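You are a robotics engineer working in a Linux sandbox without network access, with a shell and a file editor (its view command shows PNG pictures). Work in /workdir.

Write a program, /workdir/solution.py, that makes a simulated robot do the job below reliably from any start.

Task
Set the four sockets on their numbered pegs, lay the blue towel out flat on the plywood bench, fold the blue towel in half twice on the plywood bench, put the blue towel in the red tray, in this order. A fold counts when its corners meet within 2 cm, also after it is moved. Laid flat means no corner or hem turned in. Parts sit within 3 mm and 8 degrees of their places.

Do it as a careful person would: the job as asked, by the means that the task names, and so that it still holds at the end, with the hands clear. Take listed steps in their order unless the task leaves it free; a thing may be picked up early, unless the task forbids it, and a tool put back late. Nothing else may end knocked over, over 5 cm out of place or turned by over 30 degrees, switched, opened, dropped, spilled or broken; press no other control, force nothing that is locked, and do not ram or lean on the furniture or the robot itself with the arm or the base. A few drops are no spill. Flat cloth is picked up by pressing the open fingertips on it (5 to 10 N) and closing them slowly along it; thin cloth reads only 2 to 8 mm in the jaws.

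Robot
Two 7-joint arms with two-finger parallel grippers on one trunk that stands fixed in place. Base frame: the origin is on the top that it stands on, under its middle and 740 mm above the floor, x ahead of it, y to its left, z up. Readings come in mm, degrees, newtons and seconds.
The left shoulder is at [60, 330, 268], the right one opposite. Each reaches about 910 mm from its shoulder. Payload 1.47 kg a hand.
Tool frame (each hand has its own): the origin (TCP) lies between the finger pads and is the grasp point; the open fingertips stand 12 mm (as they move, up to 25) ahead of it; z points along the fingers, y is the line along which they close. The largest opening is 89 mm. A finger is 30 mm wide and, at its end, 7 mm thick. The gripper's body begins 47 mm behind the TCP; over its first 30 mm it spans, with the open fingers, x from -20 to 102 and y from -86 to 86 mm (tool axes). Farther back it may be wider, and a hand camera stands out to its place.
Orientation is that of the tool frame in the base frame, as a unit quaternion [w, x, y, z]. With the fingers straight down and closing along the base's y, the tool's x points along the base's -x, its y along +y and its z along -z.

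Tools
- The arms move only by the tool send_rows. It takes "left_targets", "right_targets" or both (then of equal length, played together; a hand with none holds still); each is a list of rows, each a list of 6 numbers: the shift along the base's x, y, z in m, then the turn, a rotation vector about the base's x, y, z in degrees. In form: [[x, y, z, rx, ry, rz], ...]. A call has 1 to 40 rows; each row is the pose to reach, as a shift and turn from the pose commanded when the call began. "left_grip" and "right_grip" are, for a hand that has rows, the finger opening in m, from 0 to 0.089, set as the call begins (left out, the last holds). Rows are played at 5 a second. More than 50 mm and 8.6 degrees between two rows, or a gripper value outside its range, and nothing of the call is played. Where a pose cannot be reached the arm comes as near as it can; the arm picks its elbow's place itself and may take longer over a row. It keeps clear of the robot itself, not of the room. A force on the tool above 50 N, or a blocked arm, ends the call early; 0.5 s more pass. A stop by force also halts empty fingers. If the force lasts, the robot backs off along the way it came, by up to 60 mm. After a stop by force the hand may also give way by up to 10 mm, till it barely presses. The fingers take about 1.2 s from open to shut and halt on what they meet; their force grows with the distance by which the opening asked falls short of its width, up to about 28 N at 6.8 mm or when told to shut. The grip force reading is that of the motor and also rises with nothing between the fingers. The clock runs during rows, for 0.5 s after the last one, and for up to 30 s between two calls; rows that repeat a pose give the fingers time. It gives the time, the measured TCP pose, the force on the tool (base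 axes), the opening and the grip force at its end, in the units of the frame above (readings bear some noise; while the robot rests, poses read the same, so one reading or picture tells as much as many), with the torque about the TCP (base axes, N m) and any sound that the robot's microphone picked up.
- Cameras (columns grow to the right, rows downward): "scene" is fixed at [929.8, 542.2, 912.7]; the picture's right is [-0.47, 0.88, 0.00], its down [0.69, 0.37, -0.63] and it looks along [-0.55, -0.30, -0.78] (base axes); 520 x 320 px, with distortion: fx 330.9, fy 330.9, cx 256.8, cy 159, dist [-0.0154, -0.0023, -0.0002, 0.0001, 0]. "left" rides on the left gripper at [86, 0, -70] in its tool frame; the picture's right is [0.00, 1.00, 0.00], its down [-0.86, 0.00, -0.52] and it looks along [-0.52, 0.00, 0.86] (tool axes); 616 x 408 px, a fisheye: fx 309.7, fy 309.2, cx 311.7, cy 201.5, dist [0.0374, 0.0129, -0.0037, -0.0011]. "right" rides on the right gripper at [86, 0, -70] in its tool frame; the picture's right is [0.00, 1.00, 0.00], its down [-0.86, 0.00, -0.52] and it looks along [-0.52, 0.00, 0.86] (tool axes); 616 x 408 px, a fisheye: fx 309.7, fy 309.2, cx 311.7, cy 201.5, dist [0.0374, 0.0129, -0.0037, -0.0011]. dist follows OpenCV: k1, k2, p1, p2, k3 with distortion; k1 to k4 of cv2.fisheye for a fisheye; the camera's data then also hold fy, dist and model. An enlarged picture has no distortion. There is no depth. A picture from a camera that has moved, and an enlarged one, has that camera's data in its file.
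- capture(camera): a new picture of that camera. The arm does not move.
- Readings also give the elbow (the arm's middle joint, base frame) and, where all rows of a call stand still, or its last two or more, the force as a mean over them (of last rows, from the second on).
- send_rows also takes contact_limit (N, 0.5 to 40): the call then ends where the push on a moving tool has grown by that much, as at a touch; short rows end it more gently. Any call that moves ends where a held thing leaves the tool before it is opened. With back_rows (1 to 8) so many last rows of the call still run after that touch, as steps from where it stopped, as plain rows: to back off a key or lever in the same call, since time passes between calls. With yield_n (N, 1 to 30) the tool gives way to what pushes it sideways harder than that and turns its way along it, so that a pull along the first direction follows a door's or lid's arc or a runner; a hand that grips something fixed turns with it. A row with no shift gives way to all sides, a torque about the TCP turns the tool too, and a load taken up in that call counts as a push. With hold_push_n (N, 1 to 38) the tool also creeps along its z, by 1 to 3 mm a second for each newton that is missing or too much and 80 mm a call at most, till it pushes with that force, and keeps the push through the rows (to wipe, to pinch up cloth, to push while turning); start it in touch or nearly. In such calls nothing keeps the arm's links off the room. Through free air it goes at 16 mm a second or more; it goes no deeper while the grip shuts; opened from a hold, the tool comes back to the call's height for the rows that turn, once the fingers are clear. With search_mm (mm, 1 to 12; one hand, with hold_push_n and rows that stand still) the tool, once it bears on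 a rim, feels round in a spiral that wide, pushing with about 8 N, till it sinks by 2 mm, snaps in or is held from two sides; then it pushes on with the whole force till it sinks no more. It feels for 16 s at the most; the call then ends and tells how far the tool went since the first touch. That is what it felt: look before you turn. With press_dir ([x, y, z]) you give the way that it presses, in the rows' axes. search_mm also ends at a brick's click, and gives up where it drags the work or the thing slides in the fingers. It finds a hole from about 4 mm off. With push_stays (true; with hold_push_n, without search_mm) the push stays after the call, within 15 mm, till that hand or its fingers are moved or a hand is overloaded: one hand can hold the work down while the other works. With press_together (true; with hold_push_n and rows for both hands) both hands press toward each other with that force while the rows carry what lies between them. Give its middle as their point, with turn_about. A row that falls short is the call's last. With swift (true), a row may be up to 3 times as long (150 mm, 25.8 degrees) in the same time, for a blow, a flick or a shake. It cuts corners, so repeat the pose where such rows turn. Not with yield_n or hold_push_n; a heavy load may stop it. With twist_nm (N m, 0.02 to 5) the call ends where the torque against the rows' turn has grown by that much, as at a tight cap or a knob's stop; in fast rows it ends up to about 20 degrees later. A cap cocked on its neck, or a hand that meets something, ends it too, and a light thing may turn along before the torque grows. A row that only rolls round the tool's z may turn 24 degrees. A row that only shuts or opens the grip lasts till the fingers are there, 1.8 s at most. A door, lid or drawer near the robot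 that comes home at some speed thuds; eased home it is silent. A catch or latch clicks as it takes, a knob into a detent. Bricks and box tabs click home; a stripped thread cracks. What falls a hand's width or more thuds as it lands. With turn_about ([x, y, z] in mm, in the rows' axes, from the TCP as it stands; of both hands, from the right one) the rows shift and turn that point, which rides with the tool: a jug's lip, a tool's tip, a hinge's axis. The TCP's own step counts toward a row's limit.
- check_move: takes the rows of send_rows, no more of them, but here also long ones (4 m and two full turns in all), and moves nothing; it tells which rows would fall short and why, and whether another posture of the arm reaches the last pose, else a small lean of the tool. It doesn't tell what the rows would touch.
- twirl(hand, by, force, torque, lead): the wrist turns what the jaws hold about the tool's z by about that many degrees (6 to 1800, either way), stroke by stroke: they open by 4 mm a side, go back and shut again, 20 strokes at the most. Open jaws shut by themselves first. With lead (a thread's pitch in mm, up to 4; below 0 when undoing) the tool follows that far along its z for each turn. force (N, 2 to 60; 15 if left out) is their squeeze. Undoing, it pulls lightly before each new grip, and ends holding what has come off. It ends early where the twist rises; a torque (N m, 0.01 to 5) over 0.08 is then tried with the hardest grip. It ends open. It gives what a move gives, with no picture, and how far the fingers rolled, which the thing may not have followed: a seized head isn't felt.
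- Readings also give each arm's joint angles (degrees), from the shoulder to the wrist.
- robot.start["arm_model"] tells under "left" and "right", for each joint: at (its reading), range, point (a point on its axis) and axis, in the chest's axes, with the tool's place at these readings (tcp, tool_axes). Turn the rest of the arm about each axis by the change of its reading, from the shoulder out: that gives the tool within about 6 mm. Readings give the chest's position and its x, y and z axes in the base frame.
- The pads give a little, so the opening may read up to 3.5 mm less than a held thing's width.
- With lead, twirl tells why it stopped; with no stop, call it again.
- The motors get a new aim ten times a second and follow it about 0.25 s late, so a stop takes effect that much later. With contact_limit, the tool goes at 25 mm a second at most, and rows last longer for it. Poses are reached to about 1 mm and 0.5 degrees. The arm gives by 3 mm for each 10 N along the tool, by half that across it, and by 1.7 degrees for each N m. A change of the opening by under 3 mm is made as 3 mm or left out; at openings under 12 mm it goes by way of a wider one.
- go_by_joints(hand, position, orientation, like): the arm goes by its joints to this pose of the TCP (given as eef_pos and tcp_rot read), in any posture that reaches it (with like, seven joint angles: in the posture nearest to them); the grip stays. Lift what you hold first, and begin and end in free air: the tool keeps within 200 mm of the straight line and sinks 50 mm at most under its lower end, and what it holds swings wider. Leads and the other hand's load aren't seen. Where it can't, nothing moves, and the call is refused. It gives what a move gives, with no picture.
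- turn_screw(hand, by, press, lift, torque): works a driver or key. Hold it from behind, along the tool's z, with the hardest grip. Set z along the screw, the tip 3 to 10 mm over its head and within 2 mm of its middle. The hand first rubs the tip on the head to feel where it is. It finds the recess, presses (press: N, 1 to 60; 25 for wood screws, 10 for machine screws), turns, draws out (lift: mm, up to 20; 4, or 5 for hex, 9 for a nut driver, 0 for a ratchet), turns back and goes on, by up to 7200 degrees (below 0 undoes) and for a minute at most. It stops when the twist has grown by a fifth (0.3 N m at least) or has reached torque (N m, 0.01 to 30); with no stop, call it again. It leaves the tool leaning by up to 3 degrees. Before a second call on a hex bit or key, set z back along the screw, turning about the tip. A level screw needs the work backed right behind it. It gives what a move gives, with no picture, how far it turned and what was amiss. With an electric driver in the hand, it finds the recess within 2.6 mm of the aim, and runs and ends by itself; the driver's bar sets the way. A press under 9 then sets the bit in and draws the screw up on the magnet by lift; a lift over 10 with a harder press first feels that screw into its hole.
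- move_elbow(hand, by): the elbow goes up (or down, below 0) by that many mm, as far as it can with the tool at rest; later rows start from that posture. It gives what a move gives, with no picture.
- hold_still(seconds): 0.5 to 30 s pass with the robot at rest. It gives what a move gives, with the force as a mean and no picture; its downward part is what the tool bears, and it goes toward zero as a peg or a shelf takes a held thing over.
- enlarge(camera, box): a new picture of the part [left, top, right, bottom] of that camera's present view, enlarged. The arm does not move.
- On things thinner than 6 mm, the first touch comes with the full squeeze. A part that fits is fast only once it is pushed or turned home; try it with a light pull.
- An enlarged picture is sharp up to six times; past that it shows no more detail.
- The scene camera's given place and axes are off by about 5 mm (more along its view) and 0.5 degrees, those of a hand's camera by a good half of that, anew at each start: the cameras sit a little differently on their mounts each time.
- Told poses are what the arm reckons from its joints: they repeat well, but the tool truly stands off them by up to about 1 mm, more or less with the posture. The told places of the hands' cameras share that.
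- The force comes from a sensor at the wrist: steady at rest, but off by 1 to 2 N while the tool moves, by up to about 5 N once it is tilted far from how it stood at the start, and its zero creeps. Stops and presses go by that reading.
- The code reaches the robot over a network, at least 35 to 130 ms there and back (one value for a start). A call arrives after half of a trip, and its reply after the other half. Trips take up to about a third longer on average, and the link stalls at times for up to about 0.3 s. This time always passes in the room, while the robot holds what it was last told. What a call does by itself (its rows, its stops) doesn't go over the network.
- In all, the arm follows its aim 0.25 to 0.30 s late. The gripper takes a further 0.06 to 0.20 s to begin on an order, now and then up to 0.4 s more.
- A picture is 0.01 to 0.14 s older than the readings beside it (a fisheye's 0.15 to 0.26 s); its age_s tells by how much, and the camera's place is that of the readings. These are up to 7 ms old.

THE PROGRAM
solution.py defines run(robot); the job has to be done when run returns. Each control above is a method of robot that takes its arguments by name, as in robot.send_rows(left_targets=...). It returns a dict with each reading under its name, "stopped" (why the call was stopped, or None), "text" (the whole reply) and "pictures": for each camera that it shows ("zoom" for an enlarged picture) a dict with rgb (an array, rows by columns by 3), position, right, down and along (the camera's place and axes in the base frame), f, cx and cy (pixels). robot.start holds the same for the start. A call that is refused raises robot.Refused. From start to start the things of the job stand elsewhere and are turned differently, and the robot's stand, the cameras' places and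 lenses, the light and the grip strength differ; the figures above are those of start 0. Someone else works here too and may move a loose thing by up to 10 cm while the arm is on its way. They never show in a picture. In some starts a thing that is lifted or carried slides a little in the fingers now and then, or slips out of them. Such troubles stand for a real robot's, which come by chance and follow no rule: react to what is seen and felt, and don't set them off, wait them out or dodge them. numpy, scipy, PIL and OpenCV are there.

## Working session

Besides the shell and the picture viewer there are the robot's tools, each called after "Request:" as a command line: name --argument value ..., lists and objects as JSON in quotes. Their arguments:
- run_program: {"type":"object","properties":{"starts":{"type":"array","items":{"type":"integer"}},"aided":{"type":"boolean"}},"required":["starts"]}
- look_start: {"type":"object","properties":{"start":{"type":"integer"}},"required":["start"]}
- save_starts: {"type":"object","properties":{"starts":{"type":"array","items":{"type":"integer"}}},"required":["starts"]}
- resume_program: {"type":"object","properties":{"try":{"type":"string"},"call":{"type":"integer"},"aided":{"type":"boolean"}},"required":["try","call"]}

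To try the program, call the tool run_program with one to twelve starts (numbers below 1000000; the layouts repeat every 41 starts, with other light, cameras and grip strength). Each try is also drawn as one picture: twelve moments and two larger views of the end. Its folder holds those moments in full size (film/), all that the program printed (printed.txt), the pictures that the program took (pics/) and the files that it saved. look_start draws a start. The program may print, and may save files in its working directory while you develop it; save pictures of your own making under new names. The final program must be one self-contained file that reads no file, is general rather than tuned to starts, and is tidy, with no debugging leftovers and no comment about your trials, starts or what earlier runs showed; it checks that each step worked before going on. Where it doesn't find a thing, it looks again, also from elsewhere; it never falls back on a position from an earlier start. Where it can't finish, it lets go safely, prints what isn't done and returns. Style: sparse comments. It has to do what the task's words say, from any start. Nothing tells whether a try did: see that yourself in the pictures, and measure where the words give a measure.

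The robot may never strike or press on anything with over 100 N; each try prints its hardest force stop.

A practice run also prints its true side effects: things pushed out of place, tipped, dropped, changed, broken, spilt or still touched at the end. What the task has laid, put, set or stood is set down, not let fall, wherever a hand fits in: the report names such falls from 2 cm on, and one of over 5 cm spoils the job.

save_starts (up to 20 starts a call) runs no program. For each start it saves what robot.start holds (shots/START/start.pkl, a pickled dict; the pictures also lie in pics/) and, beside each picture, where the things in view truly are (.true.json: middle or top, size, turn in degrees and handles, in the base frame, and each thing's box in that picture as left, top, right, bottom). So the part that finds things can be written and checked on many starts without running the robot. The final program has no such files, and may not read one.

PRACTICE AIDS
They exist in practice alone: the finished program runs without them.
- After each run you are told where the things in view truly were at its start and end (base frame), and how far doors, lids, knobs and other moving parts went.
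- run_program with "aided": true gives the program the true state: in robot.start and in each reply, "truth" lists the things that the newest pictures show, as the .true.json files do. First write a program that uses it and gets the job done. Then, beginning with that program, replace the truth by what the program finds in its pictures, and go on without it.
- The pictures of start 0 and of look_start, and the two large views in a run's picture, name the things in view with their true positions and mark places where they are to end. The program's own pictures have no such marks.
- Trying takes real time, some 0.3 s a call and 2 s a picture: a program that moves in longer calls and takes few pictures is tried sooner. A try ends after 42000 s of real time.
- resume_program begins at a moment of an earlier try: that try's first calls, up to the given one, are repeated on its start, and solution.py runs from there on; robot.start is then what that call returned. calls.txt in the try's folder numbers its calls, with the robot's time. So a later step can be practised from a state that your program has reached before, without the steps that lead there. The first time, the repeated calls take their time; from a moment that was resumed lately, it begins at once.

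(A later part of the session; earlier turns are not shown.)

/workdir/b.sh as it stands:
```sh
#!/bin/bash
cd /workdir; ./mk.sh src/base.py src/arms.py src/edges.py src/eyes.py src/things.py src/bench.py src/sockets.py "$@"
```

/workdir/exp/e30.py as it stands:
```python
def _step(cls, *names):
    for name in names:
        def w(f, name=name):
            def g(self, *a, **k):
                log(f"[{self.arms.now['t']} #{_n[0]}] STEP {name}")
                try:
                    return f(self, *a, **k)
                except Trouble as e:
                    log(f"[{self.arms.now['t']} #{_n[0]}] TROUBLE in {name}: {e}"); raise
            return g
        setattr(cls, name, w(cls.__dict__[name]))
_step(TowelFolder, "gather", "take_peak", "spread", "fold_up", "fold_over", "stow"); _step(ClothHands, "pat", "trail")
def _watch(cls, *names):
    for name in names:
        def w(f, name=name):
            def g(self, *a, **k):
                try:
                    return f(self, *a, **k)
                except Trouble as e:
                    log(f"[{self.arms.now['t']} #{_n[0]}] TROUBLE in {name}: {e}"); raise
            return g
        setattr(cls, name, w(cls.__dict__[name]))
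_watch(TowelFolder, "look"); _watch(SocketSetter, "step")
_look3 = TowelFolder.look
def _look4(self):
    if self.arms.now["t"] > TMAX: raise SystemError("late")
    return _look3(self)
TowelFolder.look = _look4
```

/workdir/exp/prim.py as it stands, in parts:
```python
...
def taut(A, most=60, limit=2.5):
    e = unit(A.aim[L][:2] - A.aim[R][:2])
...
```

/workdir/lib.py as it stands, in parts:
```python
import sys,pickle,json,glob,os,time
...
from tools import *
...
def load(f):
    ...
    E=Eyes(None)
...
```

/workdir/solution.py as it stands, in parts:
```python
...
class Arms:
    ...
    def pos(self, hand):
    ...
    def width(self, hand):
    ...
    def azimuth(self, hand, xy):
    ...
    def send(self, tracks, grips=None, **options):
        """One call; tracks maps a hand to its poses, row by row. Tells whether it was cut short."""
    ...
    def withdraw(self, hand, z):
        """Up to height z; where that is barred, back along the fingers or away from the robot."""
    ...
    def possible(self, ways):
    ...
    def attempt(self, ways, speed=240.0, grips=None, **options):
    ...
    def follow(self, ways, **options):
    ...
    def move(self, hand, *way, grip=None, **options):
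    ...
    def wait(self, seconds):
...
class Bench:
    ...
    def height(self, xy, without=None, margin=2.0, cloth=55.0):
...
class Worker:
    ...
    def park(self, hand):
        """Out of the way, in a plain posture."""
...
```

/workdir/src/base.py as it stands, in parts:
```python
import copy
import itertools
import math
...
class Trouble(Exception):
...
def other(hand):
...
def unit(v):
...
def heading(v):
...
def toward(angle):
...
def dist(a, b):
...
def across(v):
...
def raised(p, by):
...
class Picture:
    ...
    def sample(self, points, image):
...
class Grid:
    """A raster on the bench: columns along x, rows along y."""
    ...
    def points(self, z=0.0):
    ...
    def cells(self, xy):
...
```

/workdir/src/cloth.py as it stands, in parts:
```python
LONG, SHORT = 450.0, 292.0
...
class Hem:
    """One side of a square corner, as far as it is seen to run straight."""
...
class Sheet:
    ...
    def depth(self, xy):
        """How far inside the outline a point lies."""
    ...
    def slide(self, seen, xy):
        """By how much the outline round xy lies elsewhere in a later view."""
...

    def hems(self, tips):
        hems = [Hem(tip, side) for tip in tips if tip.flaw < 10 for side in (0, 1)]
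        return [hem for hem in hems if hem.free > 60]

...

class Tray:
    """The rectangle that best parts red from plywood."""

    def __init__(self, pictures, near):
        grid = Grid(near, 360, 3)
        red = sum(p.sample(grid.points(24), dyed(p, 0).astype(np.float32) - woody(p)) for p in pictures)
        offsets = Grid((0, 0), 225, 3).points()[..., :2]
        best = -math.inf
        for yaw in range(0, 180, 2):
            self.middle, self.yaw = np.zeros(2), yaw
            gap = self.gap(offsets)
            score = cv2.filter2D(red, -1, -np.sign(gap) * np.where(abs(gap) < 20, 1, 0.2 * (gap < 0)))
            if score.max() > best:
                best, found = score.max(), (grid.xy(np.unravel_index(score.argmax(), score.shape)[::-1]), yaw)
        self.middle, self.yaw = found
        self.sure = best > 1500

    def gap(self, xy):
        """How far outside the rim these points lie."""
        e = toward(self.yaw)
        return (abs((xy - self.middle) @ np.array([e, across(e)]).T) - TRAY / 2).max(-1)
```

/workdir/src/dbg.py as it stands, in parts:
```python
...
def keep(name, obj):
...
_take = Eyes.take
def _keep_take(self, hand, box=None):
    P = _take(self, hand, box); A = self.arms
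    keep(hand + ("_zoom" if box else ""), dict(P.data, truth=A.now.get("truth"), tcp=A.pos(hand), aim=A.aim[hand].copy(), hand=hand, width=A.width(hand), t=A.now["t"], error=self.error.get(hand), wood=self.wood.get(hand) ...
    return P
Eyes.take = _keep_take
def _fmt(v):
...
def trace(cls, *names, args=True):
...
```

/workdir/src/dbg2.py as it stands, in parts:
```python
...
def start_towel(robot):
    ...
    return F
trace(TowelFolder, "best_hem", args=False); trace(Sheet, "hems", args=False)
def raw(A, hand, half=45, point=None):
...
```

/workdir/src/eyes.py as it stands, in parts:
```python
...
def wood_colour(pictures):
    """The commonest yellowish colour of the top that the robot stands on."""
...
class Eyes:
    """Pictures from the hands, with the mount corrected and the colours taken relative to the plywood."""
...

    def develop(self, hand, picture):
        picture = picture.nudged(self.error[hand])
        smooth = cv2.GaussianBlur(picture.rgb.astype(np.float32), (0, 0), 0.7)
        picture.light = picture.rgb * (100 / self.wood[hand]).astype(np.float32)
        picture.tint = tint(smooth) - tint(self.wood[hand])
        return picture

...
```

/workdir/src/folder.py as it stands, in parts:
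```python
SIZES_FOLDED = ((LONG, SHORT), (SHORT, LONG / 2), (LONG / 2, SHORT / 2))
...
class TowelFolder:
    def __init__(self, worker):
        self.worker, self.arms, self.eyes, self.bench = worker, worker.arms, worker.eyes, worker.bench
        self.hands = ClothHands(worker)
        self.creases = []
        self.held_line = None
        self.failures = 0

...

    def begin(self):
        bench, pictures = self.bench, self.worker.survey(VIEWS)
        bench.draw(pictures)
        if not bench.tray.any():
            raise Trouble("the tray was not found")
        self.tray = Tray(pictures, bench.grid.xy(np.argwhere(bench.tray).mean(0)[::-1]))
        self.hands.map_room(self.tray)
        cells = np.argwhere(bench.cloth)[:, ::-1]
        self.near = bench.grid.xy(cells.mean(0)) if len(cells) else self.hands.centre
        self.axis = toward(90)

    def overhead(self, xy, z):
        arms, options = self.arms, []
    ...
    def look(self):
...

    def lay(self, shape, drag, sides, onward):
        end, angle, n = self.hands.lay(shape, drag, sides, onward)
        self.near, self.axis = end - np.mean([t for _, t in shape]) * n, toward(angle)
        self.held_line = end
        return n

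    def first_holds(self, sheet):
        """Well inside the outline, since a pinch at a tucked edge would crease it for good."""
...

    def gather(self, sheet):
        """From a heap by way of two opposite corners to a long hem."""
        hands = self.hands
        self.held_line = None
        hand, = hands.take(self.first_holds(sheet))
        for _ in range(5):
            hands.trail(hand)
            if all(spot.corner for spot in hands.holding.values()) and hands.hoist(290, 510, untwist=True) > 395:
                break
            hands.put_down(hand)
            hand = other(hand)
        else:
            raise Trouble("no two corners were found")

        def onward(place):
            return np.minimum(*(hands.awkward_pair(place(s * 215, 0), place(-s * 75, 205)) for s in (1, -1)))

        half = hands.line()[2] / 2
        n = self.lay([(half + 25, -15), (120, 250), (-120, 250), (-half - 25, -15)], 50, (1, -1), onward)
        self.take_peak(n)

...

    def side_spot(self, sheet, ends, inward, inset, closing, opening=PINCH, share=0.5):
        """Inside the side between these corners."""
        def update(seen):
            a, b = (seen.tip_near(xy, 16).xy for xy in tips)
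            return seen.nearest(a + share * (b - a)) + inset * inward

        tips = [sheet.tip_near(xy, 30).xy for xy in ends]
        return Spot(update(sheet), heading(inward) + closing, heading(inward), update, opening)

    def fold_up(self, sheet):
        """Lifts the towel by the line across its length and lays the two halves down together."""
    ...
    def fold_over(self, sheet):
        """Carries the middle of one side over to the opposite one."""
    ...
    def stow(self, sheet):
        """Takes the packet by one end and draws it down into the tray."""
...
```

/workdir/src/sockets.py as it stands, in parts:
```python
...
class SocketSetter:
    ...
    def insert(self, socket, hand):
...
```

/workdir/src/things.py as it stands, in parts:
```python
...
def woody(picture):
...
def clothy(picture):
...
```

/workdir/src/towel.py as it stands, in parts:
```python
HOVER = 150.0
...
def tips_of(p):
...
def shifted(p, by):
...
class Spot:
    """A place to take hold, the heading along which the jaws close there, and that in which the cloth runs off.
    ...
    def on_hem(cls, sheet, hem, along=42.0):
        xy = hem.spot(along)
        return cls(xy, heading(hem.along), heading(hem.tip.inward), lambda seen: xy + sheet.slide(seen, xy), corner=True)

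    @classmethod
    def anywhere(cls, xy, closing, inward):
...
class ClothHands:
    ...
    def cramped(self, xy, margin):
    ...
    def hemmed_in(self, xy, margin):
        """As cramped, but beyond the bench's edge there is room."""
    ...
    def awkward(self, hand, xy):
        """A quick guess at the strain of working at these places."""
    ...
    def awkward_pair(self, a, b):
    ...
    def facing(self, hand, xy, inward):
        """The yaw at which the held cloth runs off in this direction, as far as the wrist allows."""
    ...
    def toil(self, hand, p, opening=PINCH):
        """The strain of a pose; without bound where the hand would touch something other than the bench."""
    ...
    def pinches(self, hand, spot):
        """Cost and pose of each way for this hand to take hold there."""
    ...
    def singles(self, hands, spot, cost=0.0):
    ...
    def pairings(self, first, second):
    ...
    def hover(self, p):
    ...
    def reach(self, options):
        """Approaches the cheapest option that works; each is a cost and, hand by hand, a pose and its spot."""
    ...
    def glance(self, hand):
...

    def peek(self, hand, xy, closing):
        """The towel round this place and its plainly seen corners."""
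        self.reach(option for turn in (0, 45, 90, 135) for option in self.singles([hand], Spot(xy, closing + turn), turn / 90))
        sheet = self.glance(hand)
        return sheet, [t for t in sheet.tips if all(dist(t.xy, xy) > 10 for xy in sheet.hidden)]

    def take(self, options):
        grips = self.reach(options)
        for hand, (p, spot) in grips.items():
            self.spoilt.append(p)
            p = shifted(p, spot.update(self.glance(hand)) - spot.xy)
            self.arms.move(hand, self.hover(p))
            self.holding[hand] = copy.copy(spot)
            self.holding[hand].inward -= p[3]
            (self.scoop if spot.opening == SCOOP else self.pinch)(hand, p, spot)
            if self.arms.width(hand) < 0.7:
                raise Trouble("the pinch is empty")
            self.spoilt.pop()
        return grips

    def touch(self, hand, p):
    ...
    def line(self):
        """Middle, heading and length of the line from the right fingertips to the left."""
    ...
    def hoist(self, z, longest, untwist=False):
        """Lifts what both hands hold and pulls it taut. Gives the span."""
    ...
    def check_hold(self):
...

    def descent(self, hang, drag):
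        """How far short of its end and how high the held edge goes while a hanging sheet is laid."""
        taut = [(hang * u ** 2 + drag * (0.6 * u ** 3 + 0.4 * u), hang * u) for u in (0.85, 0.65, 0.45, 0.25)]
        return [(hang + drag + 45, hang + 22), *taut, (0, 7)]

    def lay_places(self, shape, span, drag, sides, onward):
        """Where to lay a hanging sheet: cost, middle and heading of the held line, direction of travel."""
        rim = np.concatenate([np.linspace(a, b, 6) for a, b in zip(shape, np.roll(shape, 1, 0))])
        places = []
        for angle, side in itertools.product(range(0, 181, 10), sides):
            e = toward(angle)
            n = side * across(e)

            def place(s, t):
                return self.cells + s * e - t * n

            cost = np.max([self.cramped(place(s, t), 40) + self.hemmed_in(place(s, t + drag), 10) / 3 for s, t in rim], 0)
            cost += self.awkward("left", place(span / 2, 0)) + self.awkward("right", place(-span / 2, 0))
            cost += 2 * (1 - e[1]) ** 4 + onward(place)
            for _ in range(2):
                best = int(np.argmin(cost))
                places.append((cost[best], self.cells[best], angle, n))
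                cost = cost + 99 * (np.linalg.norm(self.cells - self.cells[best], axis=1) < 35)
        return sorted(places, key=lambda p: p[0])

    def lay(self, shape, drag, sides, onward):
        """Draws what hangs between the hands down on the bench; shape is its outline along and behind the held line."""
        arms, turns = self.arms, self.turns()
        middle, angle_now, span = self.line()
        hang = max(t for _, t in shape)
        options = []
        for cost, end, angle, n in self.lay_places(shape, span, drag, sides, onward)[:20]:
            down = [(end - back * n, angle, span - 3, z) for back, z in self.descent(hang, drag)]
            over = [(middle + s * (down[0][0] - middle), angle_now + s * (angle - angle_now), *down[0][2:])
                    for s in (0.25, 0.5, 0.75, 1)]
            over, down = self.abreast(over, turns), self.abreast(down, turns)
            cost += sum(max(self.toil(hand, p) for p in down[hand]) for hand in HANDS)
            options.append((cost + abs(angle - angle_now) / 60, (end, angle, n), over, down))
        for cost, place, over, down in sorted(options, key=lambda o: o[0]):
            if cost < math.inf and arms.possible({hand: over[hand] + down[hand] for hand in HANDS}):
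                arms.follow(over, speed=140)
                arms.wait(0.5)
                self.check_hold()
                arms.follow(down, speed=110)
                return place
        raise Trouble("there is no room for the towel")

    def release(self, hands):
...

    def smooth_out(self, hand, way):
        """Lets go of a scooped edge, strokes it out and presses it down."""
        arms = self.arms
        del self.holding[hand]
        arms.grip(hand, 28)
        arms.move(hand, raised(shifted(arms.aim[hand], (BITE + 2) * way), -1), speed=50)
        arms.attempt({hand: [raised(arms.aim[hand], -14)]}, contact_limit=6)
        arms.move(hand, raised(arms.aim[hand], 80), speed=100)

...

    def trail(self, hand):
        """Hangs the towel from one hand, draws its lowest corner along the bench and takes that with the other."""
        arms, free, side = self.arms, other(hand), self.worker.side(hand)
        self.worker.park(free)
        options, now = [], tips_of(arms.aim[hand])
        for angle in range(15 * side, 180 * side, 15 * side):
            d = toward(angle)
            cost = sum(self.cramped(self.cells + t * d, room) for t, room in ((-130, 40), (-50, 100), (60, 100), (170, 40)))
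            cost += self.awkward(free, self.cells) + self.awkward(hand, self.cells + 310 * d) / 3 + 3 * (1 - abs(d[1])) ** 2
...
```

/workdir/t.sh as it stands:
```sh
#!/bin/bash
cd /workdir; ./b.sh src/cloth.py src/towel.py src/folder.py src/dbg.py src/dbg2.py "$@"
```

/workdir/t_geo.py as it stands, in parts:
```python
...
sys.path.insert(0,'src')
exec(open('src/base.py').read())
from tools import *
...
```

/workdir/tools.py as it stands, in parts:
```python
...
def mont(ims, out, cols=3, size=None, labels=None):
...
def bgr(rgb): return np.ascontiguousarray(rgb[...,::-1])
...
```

View /workdir/tmp/m.png

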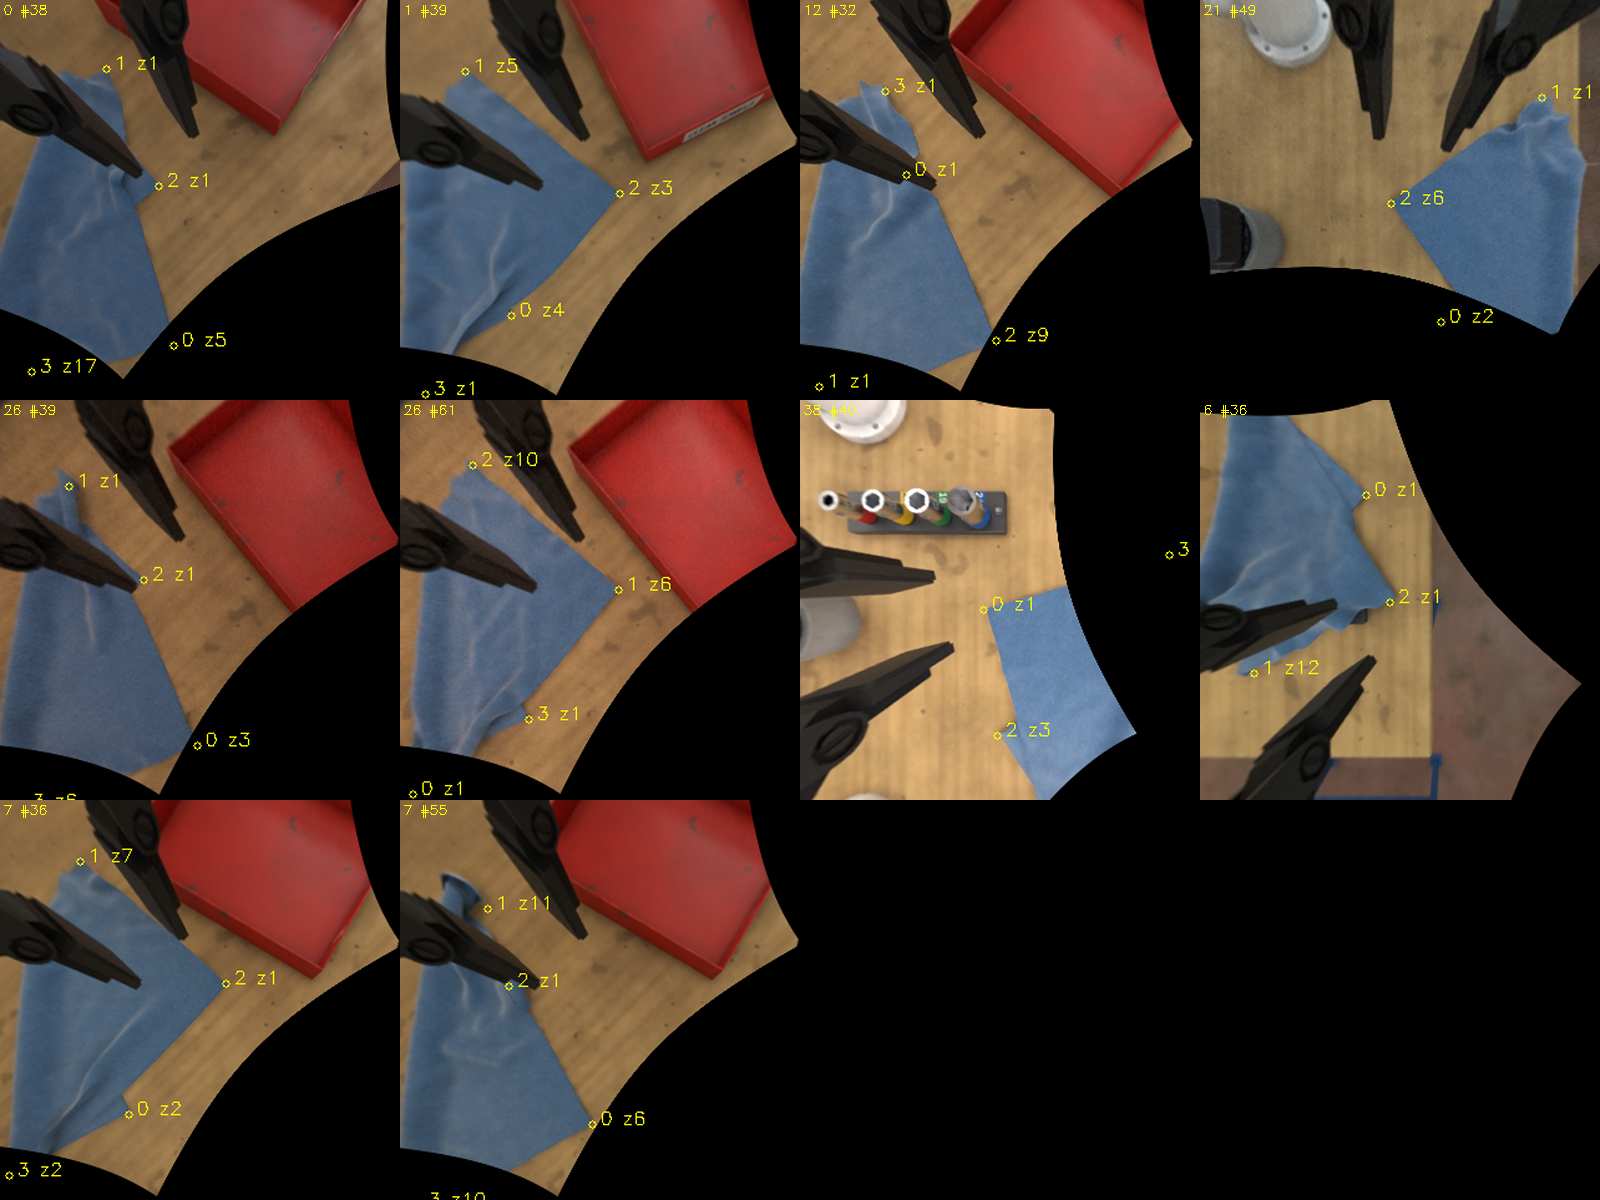

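```bash
cd /workdir && awk '/STEP gather/{f=1} f' runs/065_start6/log.txt | grep -vE "HALT stopped in row . \((left|right) hand\): the force on the tool changed|^    \{" | cut -c1-210 | head -50; cat t_lay.py; ls tmp/*.py
```

```text
[136.1 #26] STEP gather
[156.1 #27 cpu0.4] take  -> {right: ([313.6  92.1  24.   66.3   0.    0. ], Spot)}
[156.1 #27] STEP trail
   impossible {'left': '[ 292.9 -132.9   24.  -135.    -0.    -0. ]'} row 5: the arm would meet the robot's body; short by 46.0 mm and 66.0 
[174.6 #28 cpu0.2] peek  -> (Sheet(area 5.3 box 223x67 hid 220 ([ 533. -283.] a25 f18) ([ 441. -196.] a101 f7) ([ 363. -209.] a153 f35) ([ 316. -231.] a25 f26)), (Tip([ 441. -196.] a101 f7), Tip([ 363. -209.] a
   PEEK T [[385, -255, 1], [543, -424, 141], [546, -370, 193], [314, -225, 4]] 0.2 215.0 01,23,03,12,02,13: [270, 333, 77, 75, 276, 333]
[174.6 #28 cpu0.0] hems  -> ()
[186.6 #29 cpu0.2] take  -> {left: ([ 376.  -257.1   24.   -74.5    0.    -0. ], Spot)}
[192.1 #29] STEP trail
[212.9 #30 cpu0.2] peek  -> (Sheet(area 35.7 box 298x204 hid 279 ([382. 117.] a120 f11) ([406. 306.] a107 f17) ([383. 330.] a113 f18) ([220. 329.] a92 f2) ([181. 144.] a103 f12) ([198.  91.] a161 f41) ([204.  5
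   PEEK T [[285, 226, 2], [207, 54, 9], [315, 172, 1], [409, 310, 140]] 0.31 218.0 01,23,03,12,02,13: [189, 217, 204, 160, 62, 351]
[212.9 #30 cpu0.0] hems  -> ()
[224.6 #31 cpu0.2] take  -> {right: ([243.7  86.9  24.   37.8   0.    0. ], Spot)}
[229.7 #31] STEP trail
[253.5 #32 cpu0.2] peek  -> (Sheet(area 27.8 box 390x159 hid 300 ([ 501. -342.] a52 f31) ([340. -96.] a106 f12) ([224. -60.] a99 f6) ([ 185. -110.] a123 f10) ([ 235. -223.] a136 f15)), (Tip([340. -96.] a106 f12
   PEEK T [[341, -90, 1], [481, -446, 161], [449, -391, 1], [224, -55, 3]] 0.41 197.0 01,23,03,12,02,13: [415, 404, 122, 172, 320, 494]
[253.5 #32 cpu0.0] hems  -> (Hem([224. -60.] -129 free 61), Hem([224. -60.] -30 free 89))
[267.2 #33 cpu0.2] take  -> {left: ([ 252.   -93.2   24.  -120.3   -0.    -0. ], Spot)}
[272.5 #33] STEP trail
[294.1 #34 cpu0.2] peek  -> (Sheet(area 48.5 box 392x197 hid 237 ([386.  25.] a134 f13) ([420. 290.] a127 f10) ([378. 330.] a136 f13) ([232. 330.] a90 f1) ([237. -51.] a81 f5)), (Tip([237. -51.] a81 f5)))
   PEEK T [[336, 288, 1], [236, -53, 3], [306, 83, 1], [360, 366, 176]] 0.45 207.0 01,23,03,12,02,13: [355, 337, 193, 153, 207, 470]
[294.1 #34 cpu0.0] hems  -> (Hem([237. -51.] 26 free 164), Hem([237. -51.] 103 free 141))
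[308.1 #35 cpu0.2] take  -> {right: ([239.6  -6.8  24.   12.6   0.    0. ], Spot)}
[314.9 #35 cpu0.1] hoist  -> 471.08
   impossible {'left': '[ 440.6  170.5   31.  -103.9    0.    -0. ]', 'right': '[ 359.4 -290.5   31.    27.5    0.     0. ]'} row 5: the arm would meet the robot's body; short by 95.0 mm and 0.0 d
   impossible {'left': '[339.4 150.5  31.  -83.9   0.   -0. ]', 'right': '[ 420.6 -310.5   31.    47.5    0.     0. ]'} row 3: the arm would meet the robot's body; short by 24.0 mm and 2.0 d
   impossible {'left': '[360.  154.   31.  -93.9   0.   -0. ]', 'right': '[ 360.  -314.    31.    37.5    0.     0. ]'} row 3: the arm would meet the robot's body; short by 9.0 mm and 1.0 de
   impossible {'left': '[280.  159.9  31.  -73.9   0.   -0. ]', 'right': '[ 440.  -279.9   31.    57.5    0.     0. ]'} row 4: the arm would meet the robot's body; short by 22.0 mm and 2.0 d
   impossible {'left': '[300.  199.9  31.  -73.9   0.   -0. ]', 'right': '[ 460.  -239.9   31.    57.5    0.     0. ]'} row 4: the arm would meet the robot's body; short by 22.0 mm and 3.0 d
[327.9 #35 cpu0.4] lay  -> ([ 240. -320.], 90, [-1.  0.])
[327.9 #35] STEP take_peak
[334.9 #36 cpu0.2] peek  -> (Sheet(area 47.7 box 363x295 hid 537 ([ 371. -448.] a169 f31) ([ 447. -402.] a75 f9) ([ 403. -247.] a125 f24) ([ 285. -129.] a138 f16) ([ 198. -129.] a94 f3) ([ 155. -415.] a96 f8) (
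   PEEK T [[404, -246, 1], [236, -514, 12], [440, -408, 1], [216, -79, 8]] 0.48 65.0 01,23,03,12,02,13: [316, 398, 252, 230, 166, 435]
[334.9 #36 cpu0.0] hems  -> (Hem([ 447. -402.] 122 free 118), Hem([ 447. -402.] -149 free 94))
[344.6 #37 cpu0.2] take  -> {right: ([ 414.6 -373.3   26.5   32.    10.2    6.4], Spot)}
[351.5 #37 cpu0.1] hoist  -> 357.04
[364.8 #37 cpu0.3] lay  -> ([420.   0.], 100, [1.  0.2])
[377.2 #38] LOOK Sheet(area 86.7 box 443x285 hid 0 ([ 257. -278.] a93 f4) ([ 425. -226.] a144 f21) ([ 467. -205.] a116 f16) ([403. 180.] a103 f24) ([371. 199.] a113 f23) ([132. 145.] a91 f5)) misfit [42, 76, 12
 T [[128, 147, 8], [255, -278, 11], [457, -189, 1], [368, 203, 2]] 0.88 29.0 01,23,03,12,02,13: [444, 402, 247, 221, 470, 494]
[377.2 #38 cpu0.0] hems  -> (Hem([ 257. -278.] 28 free 140), Hem([ 257. -278.] 107 free 432), Hem([132. 145.] -74 free 434), Hem([132. 145.] 7 free 221))
[377.2 #38 cpu0.0] best_hem  -> Hem([ 257. -278.] 107 free 432)
[377.2 #38] STEP spread
[404.0 #40 cpu0.4] take  -> {right: ([ 245.5 -238.2   26.5   17.2  -11.5   -3.5], Spot), left: ([149.9 116.9  24.   17.2   0.    0. ], Spot)}
[408.4 #40 cpu0.0] hoist  -> 362.11
[420.6 #40 cpu0.2] lay  -> ([200.   0.], 90, [-1.  0.])
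[431.2 #41] LOOK Sheet(area 95.5 box 448x295 hid 0 ([ 480. -218.] a89 f6) ([465. 222.] a92 f7) ([185. 212.] a91 f5) ([ 205. -194.] a111 f15)) misfit [33, 86, 135]
 T [[180, 213, 3], [218, -203, 1], [480, -219, 8], [465, 224, 2]] 0.95 22.0 01,23,03,12,02,13: [418, 443, 285, 263, 526, 493]
[431.2 #41 cpu0.0] hems  -> (Hem([ 480. -218.] 91 free 431), Hem([ 480. -218.] -178 free 201), Hem([465. 222.] -179 free 273), Hem([465. 222.] -88 free 437), Hem([185. 212.] -89 free 397), Hem([185. 212.] 2 fre
[431.2 #41 cpu0.0] best_hem  -> Hem([ 480. -218.] 91 free 431)
[431.2 #41] STEP spread
from lib import *
for s in range(41):
    T={}
    for f in glob.glob(f'shots/{s}/pics/*.true.json')+glob.glob(f'shots/{s}/*.true.json'):
        d=json.load(open(f))
        for t in (d if isinstance(d,list) else d.get('things',d)):
            T[t['name']+('t' if 'top' in t else '')]=t
    out=[]
    for n in NAMES:
        t=T.get(n) or T.get(n+'t')
        if t is None: out.append('?'); continue
        xy=np.array(t.get('centre',t.get('top'))[:2]); 
        d=(np.linalg.norm(xy),dist(xy,(60,330)),dist(xy,(60,-330)))
        out.append(f"({xy[0]:.0f},{xy[1]:.0f})"+('P' if d[0]<130 else '')+('B' if min(d[1:])<190 else ''))
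    b=T['plywood bencht']; pg=true_pegs(T)
    print(s,int(b['yaw']),np.round(b['top'][:2]).astype(int),' '.join(out),'pegs',pg[0].round().astype(int),pg[3].round().astype(int))
tmp/cz.py
tmp/gl.py
tmp/pk.py
tmp/v.py
```

```bash
cd /workdir && grep -n "def woody" -A22 src/things.py | head -60; cat > tmp/sc.py <<'EOF'
import sys; sys.path.insert(0,'/workdir')
from lib import *
ims=[];lab=[]
for s in (0,1,2,6,13,17,38,21,30,9,11,25):
    st=pickle.load(open(f'shots/{s}/start.pkl','rb')); P=Picture(st['pictures']['scene']); E=Eyes(None)
    E.wood['scene']=wood_colour([P]); E.error['scene']=np.zeros(4); P=E.develop('scene',P)
    im=bgr(P.rgb).copy(); im[woody(P)]=(im[woody(P)]*0.5+(0,120,0)).astype(np.uint8); im[clothy(P)]=(255,0,255)
    ims.append(im); lab.append(str(s))
mont(ims,'tmp/m.png',4,400,lab)
EOF
python3 tmp/sc.py
```

```text
19:def woody(picture):
20-    return (np.linalg.norm(picture.tint, axis=2) < 0.16) & (picture.light[..., 1] > 25)
21-
22-
23-def clothy(picture):
24-    a, b = picture.tint[..., 0], picture.tint[..., 1]
25-    return (b - a > 0.72) & (a < -0.2) & (b + 0.5 * a < 0.5) & (picture.light[..., 2] > 40)
26-
27-
28-def marks(picture, k, z):
29-    """Small patches of the k-th colour: where each lies at height z, its area, and its pixels."""
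30-    count, labels = cv2.connectedComponents(cv2.dilate(dyed(picture, k).astype(np.uint8), np.ones((3, 3))))
31-    labels *= dyed(picture, k)
32-    found = []
33-    for label, box in enumerate(ndimage.find_objects(labels), 1):
34-        pixels = np.argwhere(labels[box] == label)[:, ::-1] + [box[1].start, box[0].start]
35-        place = picture.on_plane(pixels.mean(0), z)
36-        scale = dist(place, picture.pos) / picture.f[0]
37-        if len(pixels) >= 4 and scale * picture.f[0] < 900 and 8 < scale * (np.ptp(pixels, axis=0).max() + 1) < 55:
38-            found.append((place[:2], len(pixels) * scale ** 2, pixels))
39-    return found
40-
41-
```

View /workdir/tmp/m.png

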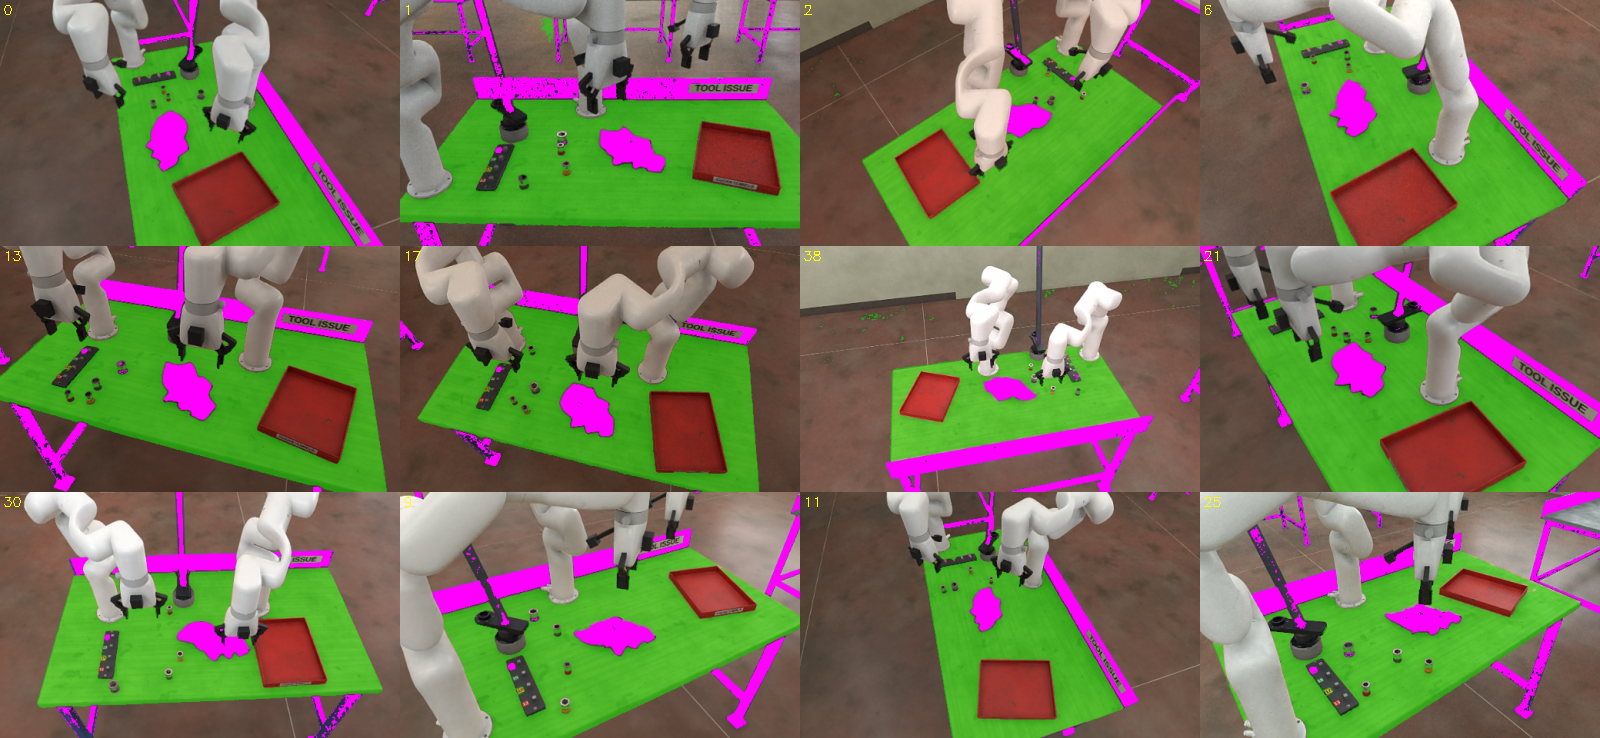

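```bash
cd /workdir && cp src/towel.py old/towel2.py && cp src/folder.py old/folder2.py && cp src/cloth.py old/cloth2.py && python3 - <<'EOF'
import re
def sub(path, a, b, count=1):
    s = open(path).read(); assert s.count(a) >= 1, (path, a); open(path, "w").write(s.replace(a, b, count))
def between(path, a, b, new):
    s = open(path).read(); i = s.index(a); j = s.index(b, i) if b else len(s); open(path, "w").write(s[:i] + new + s[j:])

T = "src/towel.py"
sub(T, "lambda seen: xy + sheet.slide(seen, xy), corner=True)", "lambda seen: xy + sheet.slide(seen, xy),\n                   corner=along < 50)")
between(T, "    def peek(", "    def take(", '''    def peek(self, hand, xy, closing):
        """The towel round this place and its plainly seen corners; the view is widest along the closing heading."""
        options = []
        for turn in (0, 30, -30, 60, -60):
            spot = Spot(xy, closing + turn)
            for cost, p in self.pinches(hand, spot):
                options.append((cost + abs(turn) / 8, {hand: (shifted(p, -30 * toward(p[3])), spot)}))
        self.reach(options)
        sheet = self.glance(hand)
        return sheet, [t for t in sheet.tips if all(dist(t.xy, xy) > 10 for xy in sheet.hidden)]

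''')
sub(T, "    def descent(self, hang, drag):", "    def descent(self, hang, drag, last=7):")
sub(T, "        return [(hang + drag + 45, hang + 22), *taut, (0, 7)]", "        return [(hang + drag + 45, hang + 22), *taut, (0, last)]")
between(T, "        rim = np.concatenate([np.linspace(a, b, 6)", "            for _ in range(2):", '''        cover = np.linspace(np.linspace(shape[0], shape[1], 5), np.linspace(shape[3], shape[2], 5), 6).reshape(-1, 2)
        places = []
        for angle, side in itertools.product(range(0, 181, 10), sides):
            e = toward(angle)
            n = side * across(e)

            def place(s, t):
                return self.cells + s * e - t * n

            cost = np.max([self.cramped(place(s, t), 40) + self.hemmed_in(place(s, t + drag), 10) / 3 for s, t in cover], 0)
            cost[cost > 40] = math.inf
            for back, weight in ((0, 1), (cover[:, 1].max() + drag + 45, 0.15)):
                cost += weight * (self.awkward("left", place(span / 2, back)) + self.awkward("right", place(-span / 2, back)))
            cost += 2 * (1 - e[1]) ** 4 + onward(place)
''')
sub(T, "    def lay(self, shape, drag, sides, onward):", "    def lay(self, shape, drag, sides, onward, last=7):")
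sub(T, "self.lay_places(shape, span, drag, sides, onward)[:20]:", "self.lay_places(shape, span, drag, sides, onward)[:30]:")
sub(T, "for back, z in self.descent(hang, drag)]", "for back, z in self.descent(hang, drag, last)]")
sub(T, "    def smooth_out(", '''    def unpinch(self):
        """Lands the two held corners tip outward, opens the pinches while pressing, and draws the hem taut."""
        arms, out = self.arms, {hand: self.worker.side(hand) * toward(self.line()[1]) for hand in HANDS}
        arms.follow({h: [raised(shifted(arms.aim[h], -s * out[h]), -z) for s, z in ((10, 16), (17, 25))] for h in HANDS}, speed=60)
        for hand in HANDS:
            arms.attempt({hand: [raised(arms.aim[hand], -12)]}, contact_limit=4)
        self.holding = {}
        arms.send({h: [raised(arms.aim[h], -2.4)] * 4 for h in HANDS}, {h: 40 for h in HANDS})
        arms.attempt({h: [shifted(arms.aim[h], 34 * out[h])] for h in HANDS}, speed=50)
        arms.attempt({h: [raised(arms.aim[h], 100)] for h in HANDS})

    def stroke(self, spot, way):
        """Draws the cloth along the bench with shut fingertips."""
        options = [(cost + self.toil(hand, shifted(p, way), 0), {hand: (p, spot)})
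                   for hand in HANDS for cost, p in self.pinches(hand, spot)]
        (hand, (p, _)), = self.reach(options).items()
        p = shifted(p, spot.update(self.glance(hand)) - spot.xy)
        self.arms.move(hand, self.hover(p))
        self.touch(hand, p)
        p = raised(self.arms.aim[hand], -1)
        self.arms.attempt({hand: [p, shifted(p, way)]}, speed=60)
        self.arms.move(hand, self.hover(self.arms.aim[hand]))

    def smooth_out(''')
between(T, "    def trail(", None, '''    def trail(self, hand, turn=0):
        """Hangs the towel from one hand and draws its lowest end along the bench. Gives about where that is, and the way."""
        arms, free, side = self.arms, other(hand), self.worker.side(hand)
        self.worker.park(free)
        options, now = [], tips_of(arms.aim[hand])
        high = 60 * self.holding[hand].corner
        stations = (-170, 535), (-110, 470), (40, 350), (265, 260 + high), (285, 190 + high)
        for angle in range(15 * side, 180 * side, 15 * side):
            d = toward(angle)
            cost = sum(self.cramped(self.cells + t * d, room)
                       for t, room in ((-140, 50), (-50, 100), (60, 100), (170, 60), (250, 10)))
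            cost += self.awkward(free, self.cells) + self.awkward(hand, self.cells + 285 * d) / 3 + 3 * (1 - abs(d[1])) ** 2
            cost += (np.maximum(0, np.linalg.norm(self.cells - 170 * d - arms.shoulder[hand][:2], axis=1) - 480) / 50) ** 2
            tail = self.cells[np.argmin(cost)]
            middle = arms.azimuth(hand, tail + 50 * d)
            yaw = self.facing(hand, tail + 50 * d, angle + 180) + turn
            yaw -= 180 * np.sign(yaw - middle) * (abs(yaw - middle) > 116)
            way = [self.aloft(hand, now, max(now[2], 200), arms.aim[hand][3])]
            way += [self.aloft(hand, tail + t * d, z, yaw) for t, z in stations]
            options.append((cost.min() + max(self.toil(hand, p) for p in way[1:]) / 3, tail, d, way))
        for cost, tail, d, way in sorted(options, key=lambda o: o[0])[:8]:
            if cost < math.inf and arms.possible({hand: way}):
                arms.move(hand, *way[:2], speed=200)
                arms.wait(1)
                self.check_hold()
                arms.move(hand, *way[2:], speed=130)
                return tail, d
        raise Trouble("there is no room for the towel")

    def find_end(self, hand, tail, d):
        """The trailed towel as the other hand sees it, and the tip at its end."""
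        xy = tail - 20 * d
        for _ in range(3):
            try:
                sheet, tips = self.peek(other(hand), xy, heading(d))
                end = sheet.line[np.argmin(sheet.line @ d)]
            except Trouble:
                tips, end = [], tail + 110 * d
            tips = [tip for tip in tips if (tip.xy - end) @ d < 25]
            if (end - tail) @ d > 60 and self.arms.aim[hand][2] > 170:
                self.arms.move(hand, self.aloft(hand, tail + 305 * d, 100, self.arms.aim[hand][3]), speed=130)
            elif tips and all(dist(tips[0].xy, spot) > 45 for spot in sheet.hidden):
                return sheet, min(tips, key=lambda tip: tip.xy @ d)
            xy = end + 20 * d
        raise Trouble("the towel's end is not in sight")

    def take_end(self, hand):
        """Takes the hanging towel's lowest corner with the other hand; one that lands folded is trailed anew."""
        free = other(hand)
        turns = (0, 90, -45, 45, -90) if self.holding[hand].corner else (0, 90, -45)
        for turn in turns:
            tail, d = self.trail(hand, turn)
            self.check_hold()
            try:
                sheet, tip = self.find_end(hand, tail, d)
                options = []
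                for hem in sheet.hems([tip], 7.5 if turn in turns[:2] else 10):
                    options += [(cost + max(0, 110 - hem.free) / 15 + (grips[free][0][3] / 100) ** 2, grips)
                                for cost, grips in self.singles([free], Spot.on_hem(sheet, hem))]
                if turn == turns[-1]:
                    xy = min(tip.xy + 95 * np.array([tip.inward, d]), key=lambda xy: -sheet.depth(xy))
                    options += self.singles([free], Spot.anywhere(xy, heading(d), heading(d)), 25)
                if options:
                    return self.take(options)
            except Trouble:
                if free in self.holding:
                    self.release([free])
        raise Trouble("no corner was found")

    def put_down(self, hand):
        """Lowers this hand's hold to the bench, a little toward the open, and lets go."""
        p = self.arms.aim[hand]
        xy = tips_of(p)[:2] + 50 * unit(self.centre - p[:2])
        floor = self.bench.height(xy + Grid((0, 0), 60, 15).points()[..., :2], cloth=0).max()
        if tips_of(p)[2] > floor + 35:
            self.arms.attempt({hand: [self.aloft(hand, xy, floor + 30, p[3])]}, speed=150)
        self.release([hand])

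    def keep_one(self):
        """After a mishap: lets go with all but one hand that still has the towel aloft, and names it."""
        arms = self.arms
        aloft = [hand for hand in self.holding if arms.width(hand) > 0.5 and arms.pos(hand)[2] > 90]
        for hand in [hand for hand in self.holding if hand not in aloft[:1]]:
            self.release([hand])
        return aloft[0] if aloft else None

    def let_go(self):
        """Puts down whatever is still held, in the open."""
        hand = self.keep_one()
        if hand:
            with contextlib.suppress(Trouble):
                self.trail(hand)
            self.put_down(hand)
        for hand in HANDS:
            self.arms.withdraw(hand, HOVER)
''')
sub("src/base.py", "import copy\n", "import contextlib\nimport copy\n")

C = "src/cloth.py"
between(C, "    def hems(", "class Tray", '''    def hems(self, tips, flaw=10):
        hems = [Hem(tip, side) for tip in tips if tip.flaw < flaw for side in (0, 1)]
        return [hem for hem in hems if hem.free > 56]

    def corners(self):
        """The points of the outline that reach farthest into the corners of its box."""
        ways = [unit(unit(c - self.box[i - 1]) + unit(c - self.box[i - 3])) for i, c in enumerate(self.box)]
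        return np.array([self.line[np.argmax(self.line @ way)] for way in ways])

    def frame(self, length, width):
        """The corners of the rectangle of this size that fits best, minding stray corners little."""
        seen, weights = self.corners() @ [1, 1j], np.ones(4)
        ideal = (np.array([-1, 1, 1, -1]) * length + 1j * np.array([-1, -1, 1, 1]) * width) / 2
        for _ in range(20):
            shape = ideal - np.average(ideal, weights=weights)
            turn = (weights * seen * shape.conj()).sum()
            fit = np.average(seen, weights=weights) + shape * turn / abs(turn)
            weights = 1 / (abs(fit - seen) + 4)
        return np.column_stack([fit.real, fit.imag])

    def misfit(self, length, width):
        """By how much the outline departs from a rectangle of this size."""
        frame = self.frame(length, width)
        local = (self.line - frame.mean(0)) @ np.array([unit(frame[1] - frame[0]), unit(frame[3] - frame[0])]).T
        rim = (abs(local) - [length / 2, width / 2]).max(1)
        return float(max(np.linalg.norm(frame - self.corners(), axis=1).max(), abs(rim).max()))

    def flat(self):
        """Whether it has the towel's full size, with no corner cut off."""
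        return self.misfit(LONG, SHORT) < 12 and self.area > 0.955 * LONG * SHORT

    def pleat(self):
        """Where all four corners show: the one that lies farthest short of its place, and the way there."""
        tips = [min(self.tips, key=lambda t: dist(t.xy, xy), default=None) for xy in self.corners()]
        if self.area < 0.86 * LONG * SHORT or any(t is None or t.flaw > 14 for t in tips):
            return None
        ways = self.frame(LONG, SHORT) - [t.xy for t in tips]
        options = [(tip, way) for tip, way in zip(tips, ways) if tip.flaw < 10 and 8 < -way @ tip.inward < 90]
        return max(options, key=lambda o: np.linalg.norm(o[1]), default=None)


''')

F = "src/folder.py"
between(F, "        self.held_line = None\n        self.failures = 0", "    def begin(", '''        self.strokes = self.spreads = 0

    def do_all(self):
        self.begin()
        hand = None
        for _ in range(40):
            try:
                if hand:
                    self.gather(hand)
                if self.advance(self.look()):
                    return
                hand = None
            except Trouble:
                hand = None if hand else self.hands.keep_one()
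                if not hand:
                    self.hands.let_go()
        raise Trouble("the towel is not " + ("laid out and folded", "folded twice", "in the tray")[len(self.creases)])

    def advance(self, sheet):
        """Checks how the towel lies and takes the next step; a spoilt fold is undone. Tells whether all is done."""
        while self.creases and sheet.misfit(*SIZES_FOLDED[len(self.creases)]) > 16:
            self.creases.pop()
        if len(self.creases) == 2:
            if self.tray.gap(sheet.line).max() < 0:
                return True
            self.stow(sheet)
        elif self.creases:
            self.fold_over(sheet)
        elif sheet.flat():
            self.fold_up(sheet)
        elif self.strokes < 3 and sheet.pleat():
            self.pull_out(sheet, *sheet.pleat())
        elif self.spreads < 4 and self.long_hems(sheet):
            self.spread(sheet)
        else:
            self.gather(*self.hands.take(self.first_holds(sheet)))
        return False

''')
sub(F, "        self.axis = toward(90)\n", "        self.axis = toward(90)\n        self.eyes.learn_scene()\n")
sub(F, '''    def lay(self, shape, drag, sides, onward):
        end, angle, n = self.hands.lay(shape, drag, sides, onward)''', '''    def lay(self, shape, drag, sides, onward, last=7):
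        end, angle, n = self.hands.lay(shape, drag, sides, onward, last)''')
sub(F, "        self.held_line = end\n", "")
between(F, "    def gather(", "    def side_spot(", '''    def gather(self, hand):
        """From one hold by way of two opposite corners to a long hem."""
        hands = self.hands
        self.creases, self.spreads = [], 0
        for _ in range(5):
            hands.take_end(hand)
            if all(spot.corner for spot in hands.holding.values()) and hands.hoist(290, 510, untwist=True) > 395:
                break
            hands.put_down(hand)
            hand = other(hand)
        else:
            raise Trouble("no two corners were found")

        def onward(place):
            return sum(hands.awkward_pair(place(s * 215, 0), place(-s * 75, 205)) for s in (1, -1)) / 2

        half = hands.line()[2] / 2
        self.take_peak(self.lay([(half + 25, -15), (120, 250), (-120, 250), (-half - 25, -15)], 50, (1, -1), onward))

    def take_peak(self, n):
        """The towel lies doubled along the held diagonal. One hand goes on to the far end of the other's long hem."""
        hands, (middle, angle, _) = self.hands, self.hands.line()
        peaks = {hand: middle + 90 * self.worker.side(hand) * toward(angle) - 200 * n for hand in HANDS}
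        scene = self.eyes.look("scene")
        cover = clothy(scene).astype(np.float32) - woody(scene)
        hand = min(HANDS, key=lambda h: hands.awkward(h, peaks[h]) / 20 - scene.sample(Grid(peaks[h], 30, 6).points(), cover).mean())
        kept = tips_of(self.arms.aim[other(hand)])[:2]
        hands.release([hand])
        sheet, tips = hands.peek(hand, peaks[hand] - 25 * n, angle)
        hems = [hem for hem in sheet.hems(tips) if 345 < dist(hem.tip.xy, kept) < 460 and hem.along @ unit(kept - hem.tip.xy) > 0.85]
        hem = min(hems, key=lambda hem: hem.tip.xy @ n, default=None)
        if hem is None or (middle - hem.tip.xy) @ n < 120:
            hands.release([other(hand)])
            return
        hands.take(hands.singles([hand], Spot.on_hem(sheet, hem)))
        self.lay_open(hem, 7)
        hands.release(HANDS)

    def long_hems(self, sheet):
        """Cost, hem and two holds for each long hem with a sound corner. A hold keeps well off a doubled corner."""
        hems, options = sheet.hems(sheet.tips), []
        for hem in hems if sheet.area > 0.5 * LONG * SHORT else ():
            twin = next((h for h in hems if h.along @ hem.along < -0.95 and dist(h.tip.xy, hem.place(LONG - 10, 0)) < 35), None)
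            if twin or 330 < hem.free < 475:
                far = Spot.on_hem(sheet, twin) if twin else Spot.on_hem(sheet, hem, min(LONG - 100, hem.free - 50))
                cost = hem.tip.flaw / 4 + (twin.tip.flaw / 4 if twin else 6 + (LONG - hem.free) / 40)
                options.append((cost, hem, Spot.on_hem(sheet, hem), far))
        return options

    def spread(self, sheet):
        """Lays the towel out from near the two ends of a long hem."""
        hands, ways = self.hands, self.long_hems(sheet)
        self.spreads += 1
        grips = hands.take((cost + more / 2, grips) for cost, _, *spots in ways for more, grips in hands.pairings(*spots))
        hem, far = next((hem, far) for _, hem, _, far in ways if any(far is spot for _, spot in grips.values()))
        self.lay_open(hem, 30 if far.corner else 7)
        hands.unpinch() if far.corner else hands.release(HANDS)

    def lay_open(self, hem, last):
        """The held hem leads, so that it is not turned over."""
        hands = self.hands
        side = -np.sign(across(toward(hands.line()[1])) @ hem.inside)
        hands.hoist(310, 440)

        def onward(place):
            return hands.awkward_pair(place(0, 5), place(0, 265)) + hands.awkward_pair(place(180, 265), place(-180, 265)) / 4

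        self.lay([(225, -16), (225, 278), (-225, 278), (-225, -16)], 70, [side], onward, last)
        self.strokes = 0

    def pull_out(self, sheet, tip, way):
        """Draws a corner to its place."""
        self.strokes += 1
        xy = tip.xy + 27 * tip.inward
        spot = Spot(xy, heading(tip.inward), update=lambda seen: xy + sheet.slide(seen, xy), opening=0)
        self.hands.stroke(spot, way + 3 * unit(way))

''')
sub("src/eyes.py", "    def develop(", '''    def learn_scene(self):
        self.error["scene"], self.wood["scene"] = np.zeros(4), wood_colour([self.take("scene")])

    def develop(''')

sub("src/dbg.py", 'def _keep_take(self, hand, box=None):\n    P = _take(self, hand, box); A = self.arms\n', 'def _keep_take(self, hand, box=None):\n    P = _take(self, hand, box); A = self.arms\n    if hand == "scene":\n        keep("scene", dict(P.data, truth=A.now.get("truth"), hand=hand, t=A.now["t"], error=self.error.get(hand), wood=self.wood.get(hand))); return P\n')
sub("src/dbg2.py", 'trace(TowelFolder, "best_hem", args=False); trace(Sheet, "hems", args=False)', 'trace(ClothHands, "find_end", args=False)')
sub("exp/e30.py", '"take_peak", "spread",', '"take_peak", "spread", "pull_out",')
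sub("exp/e30.py", '_step(ClothHands, "pat", "trail")', '_step(ClothHands, "pat", "trail", "unpinch")')
sub("exp/e30.py", '_watch(TowelFolder, "look");', '_watch(TowelFolder, "look"); _watch(ClothHands, "take", "find_end");')
EOF
cat > exp/e42.py <<'EOF'
def run(robot):
    F = start_towel(robot); A = F.arms
    for k in range(6):
        if F.advance(F.look()): break
EOF
./t.sh exp/e30.py exp/e42.py && python3 -c "import ast;ast.parse(open('solution.py').read())"; python3 -m pyflakes solution.py 2>/dev/null | head; cat runs/066_start1/calls.txt | tail -5
```

```text
266 374.8 s enlarge
267 376.0 s send_rows
268 377.0 s hold_still
269 377.1 s enlarge
270 377.2 s enlarge
```

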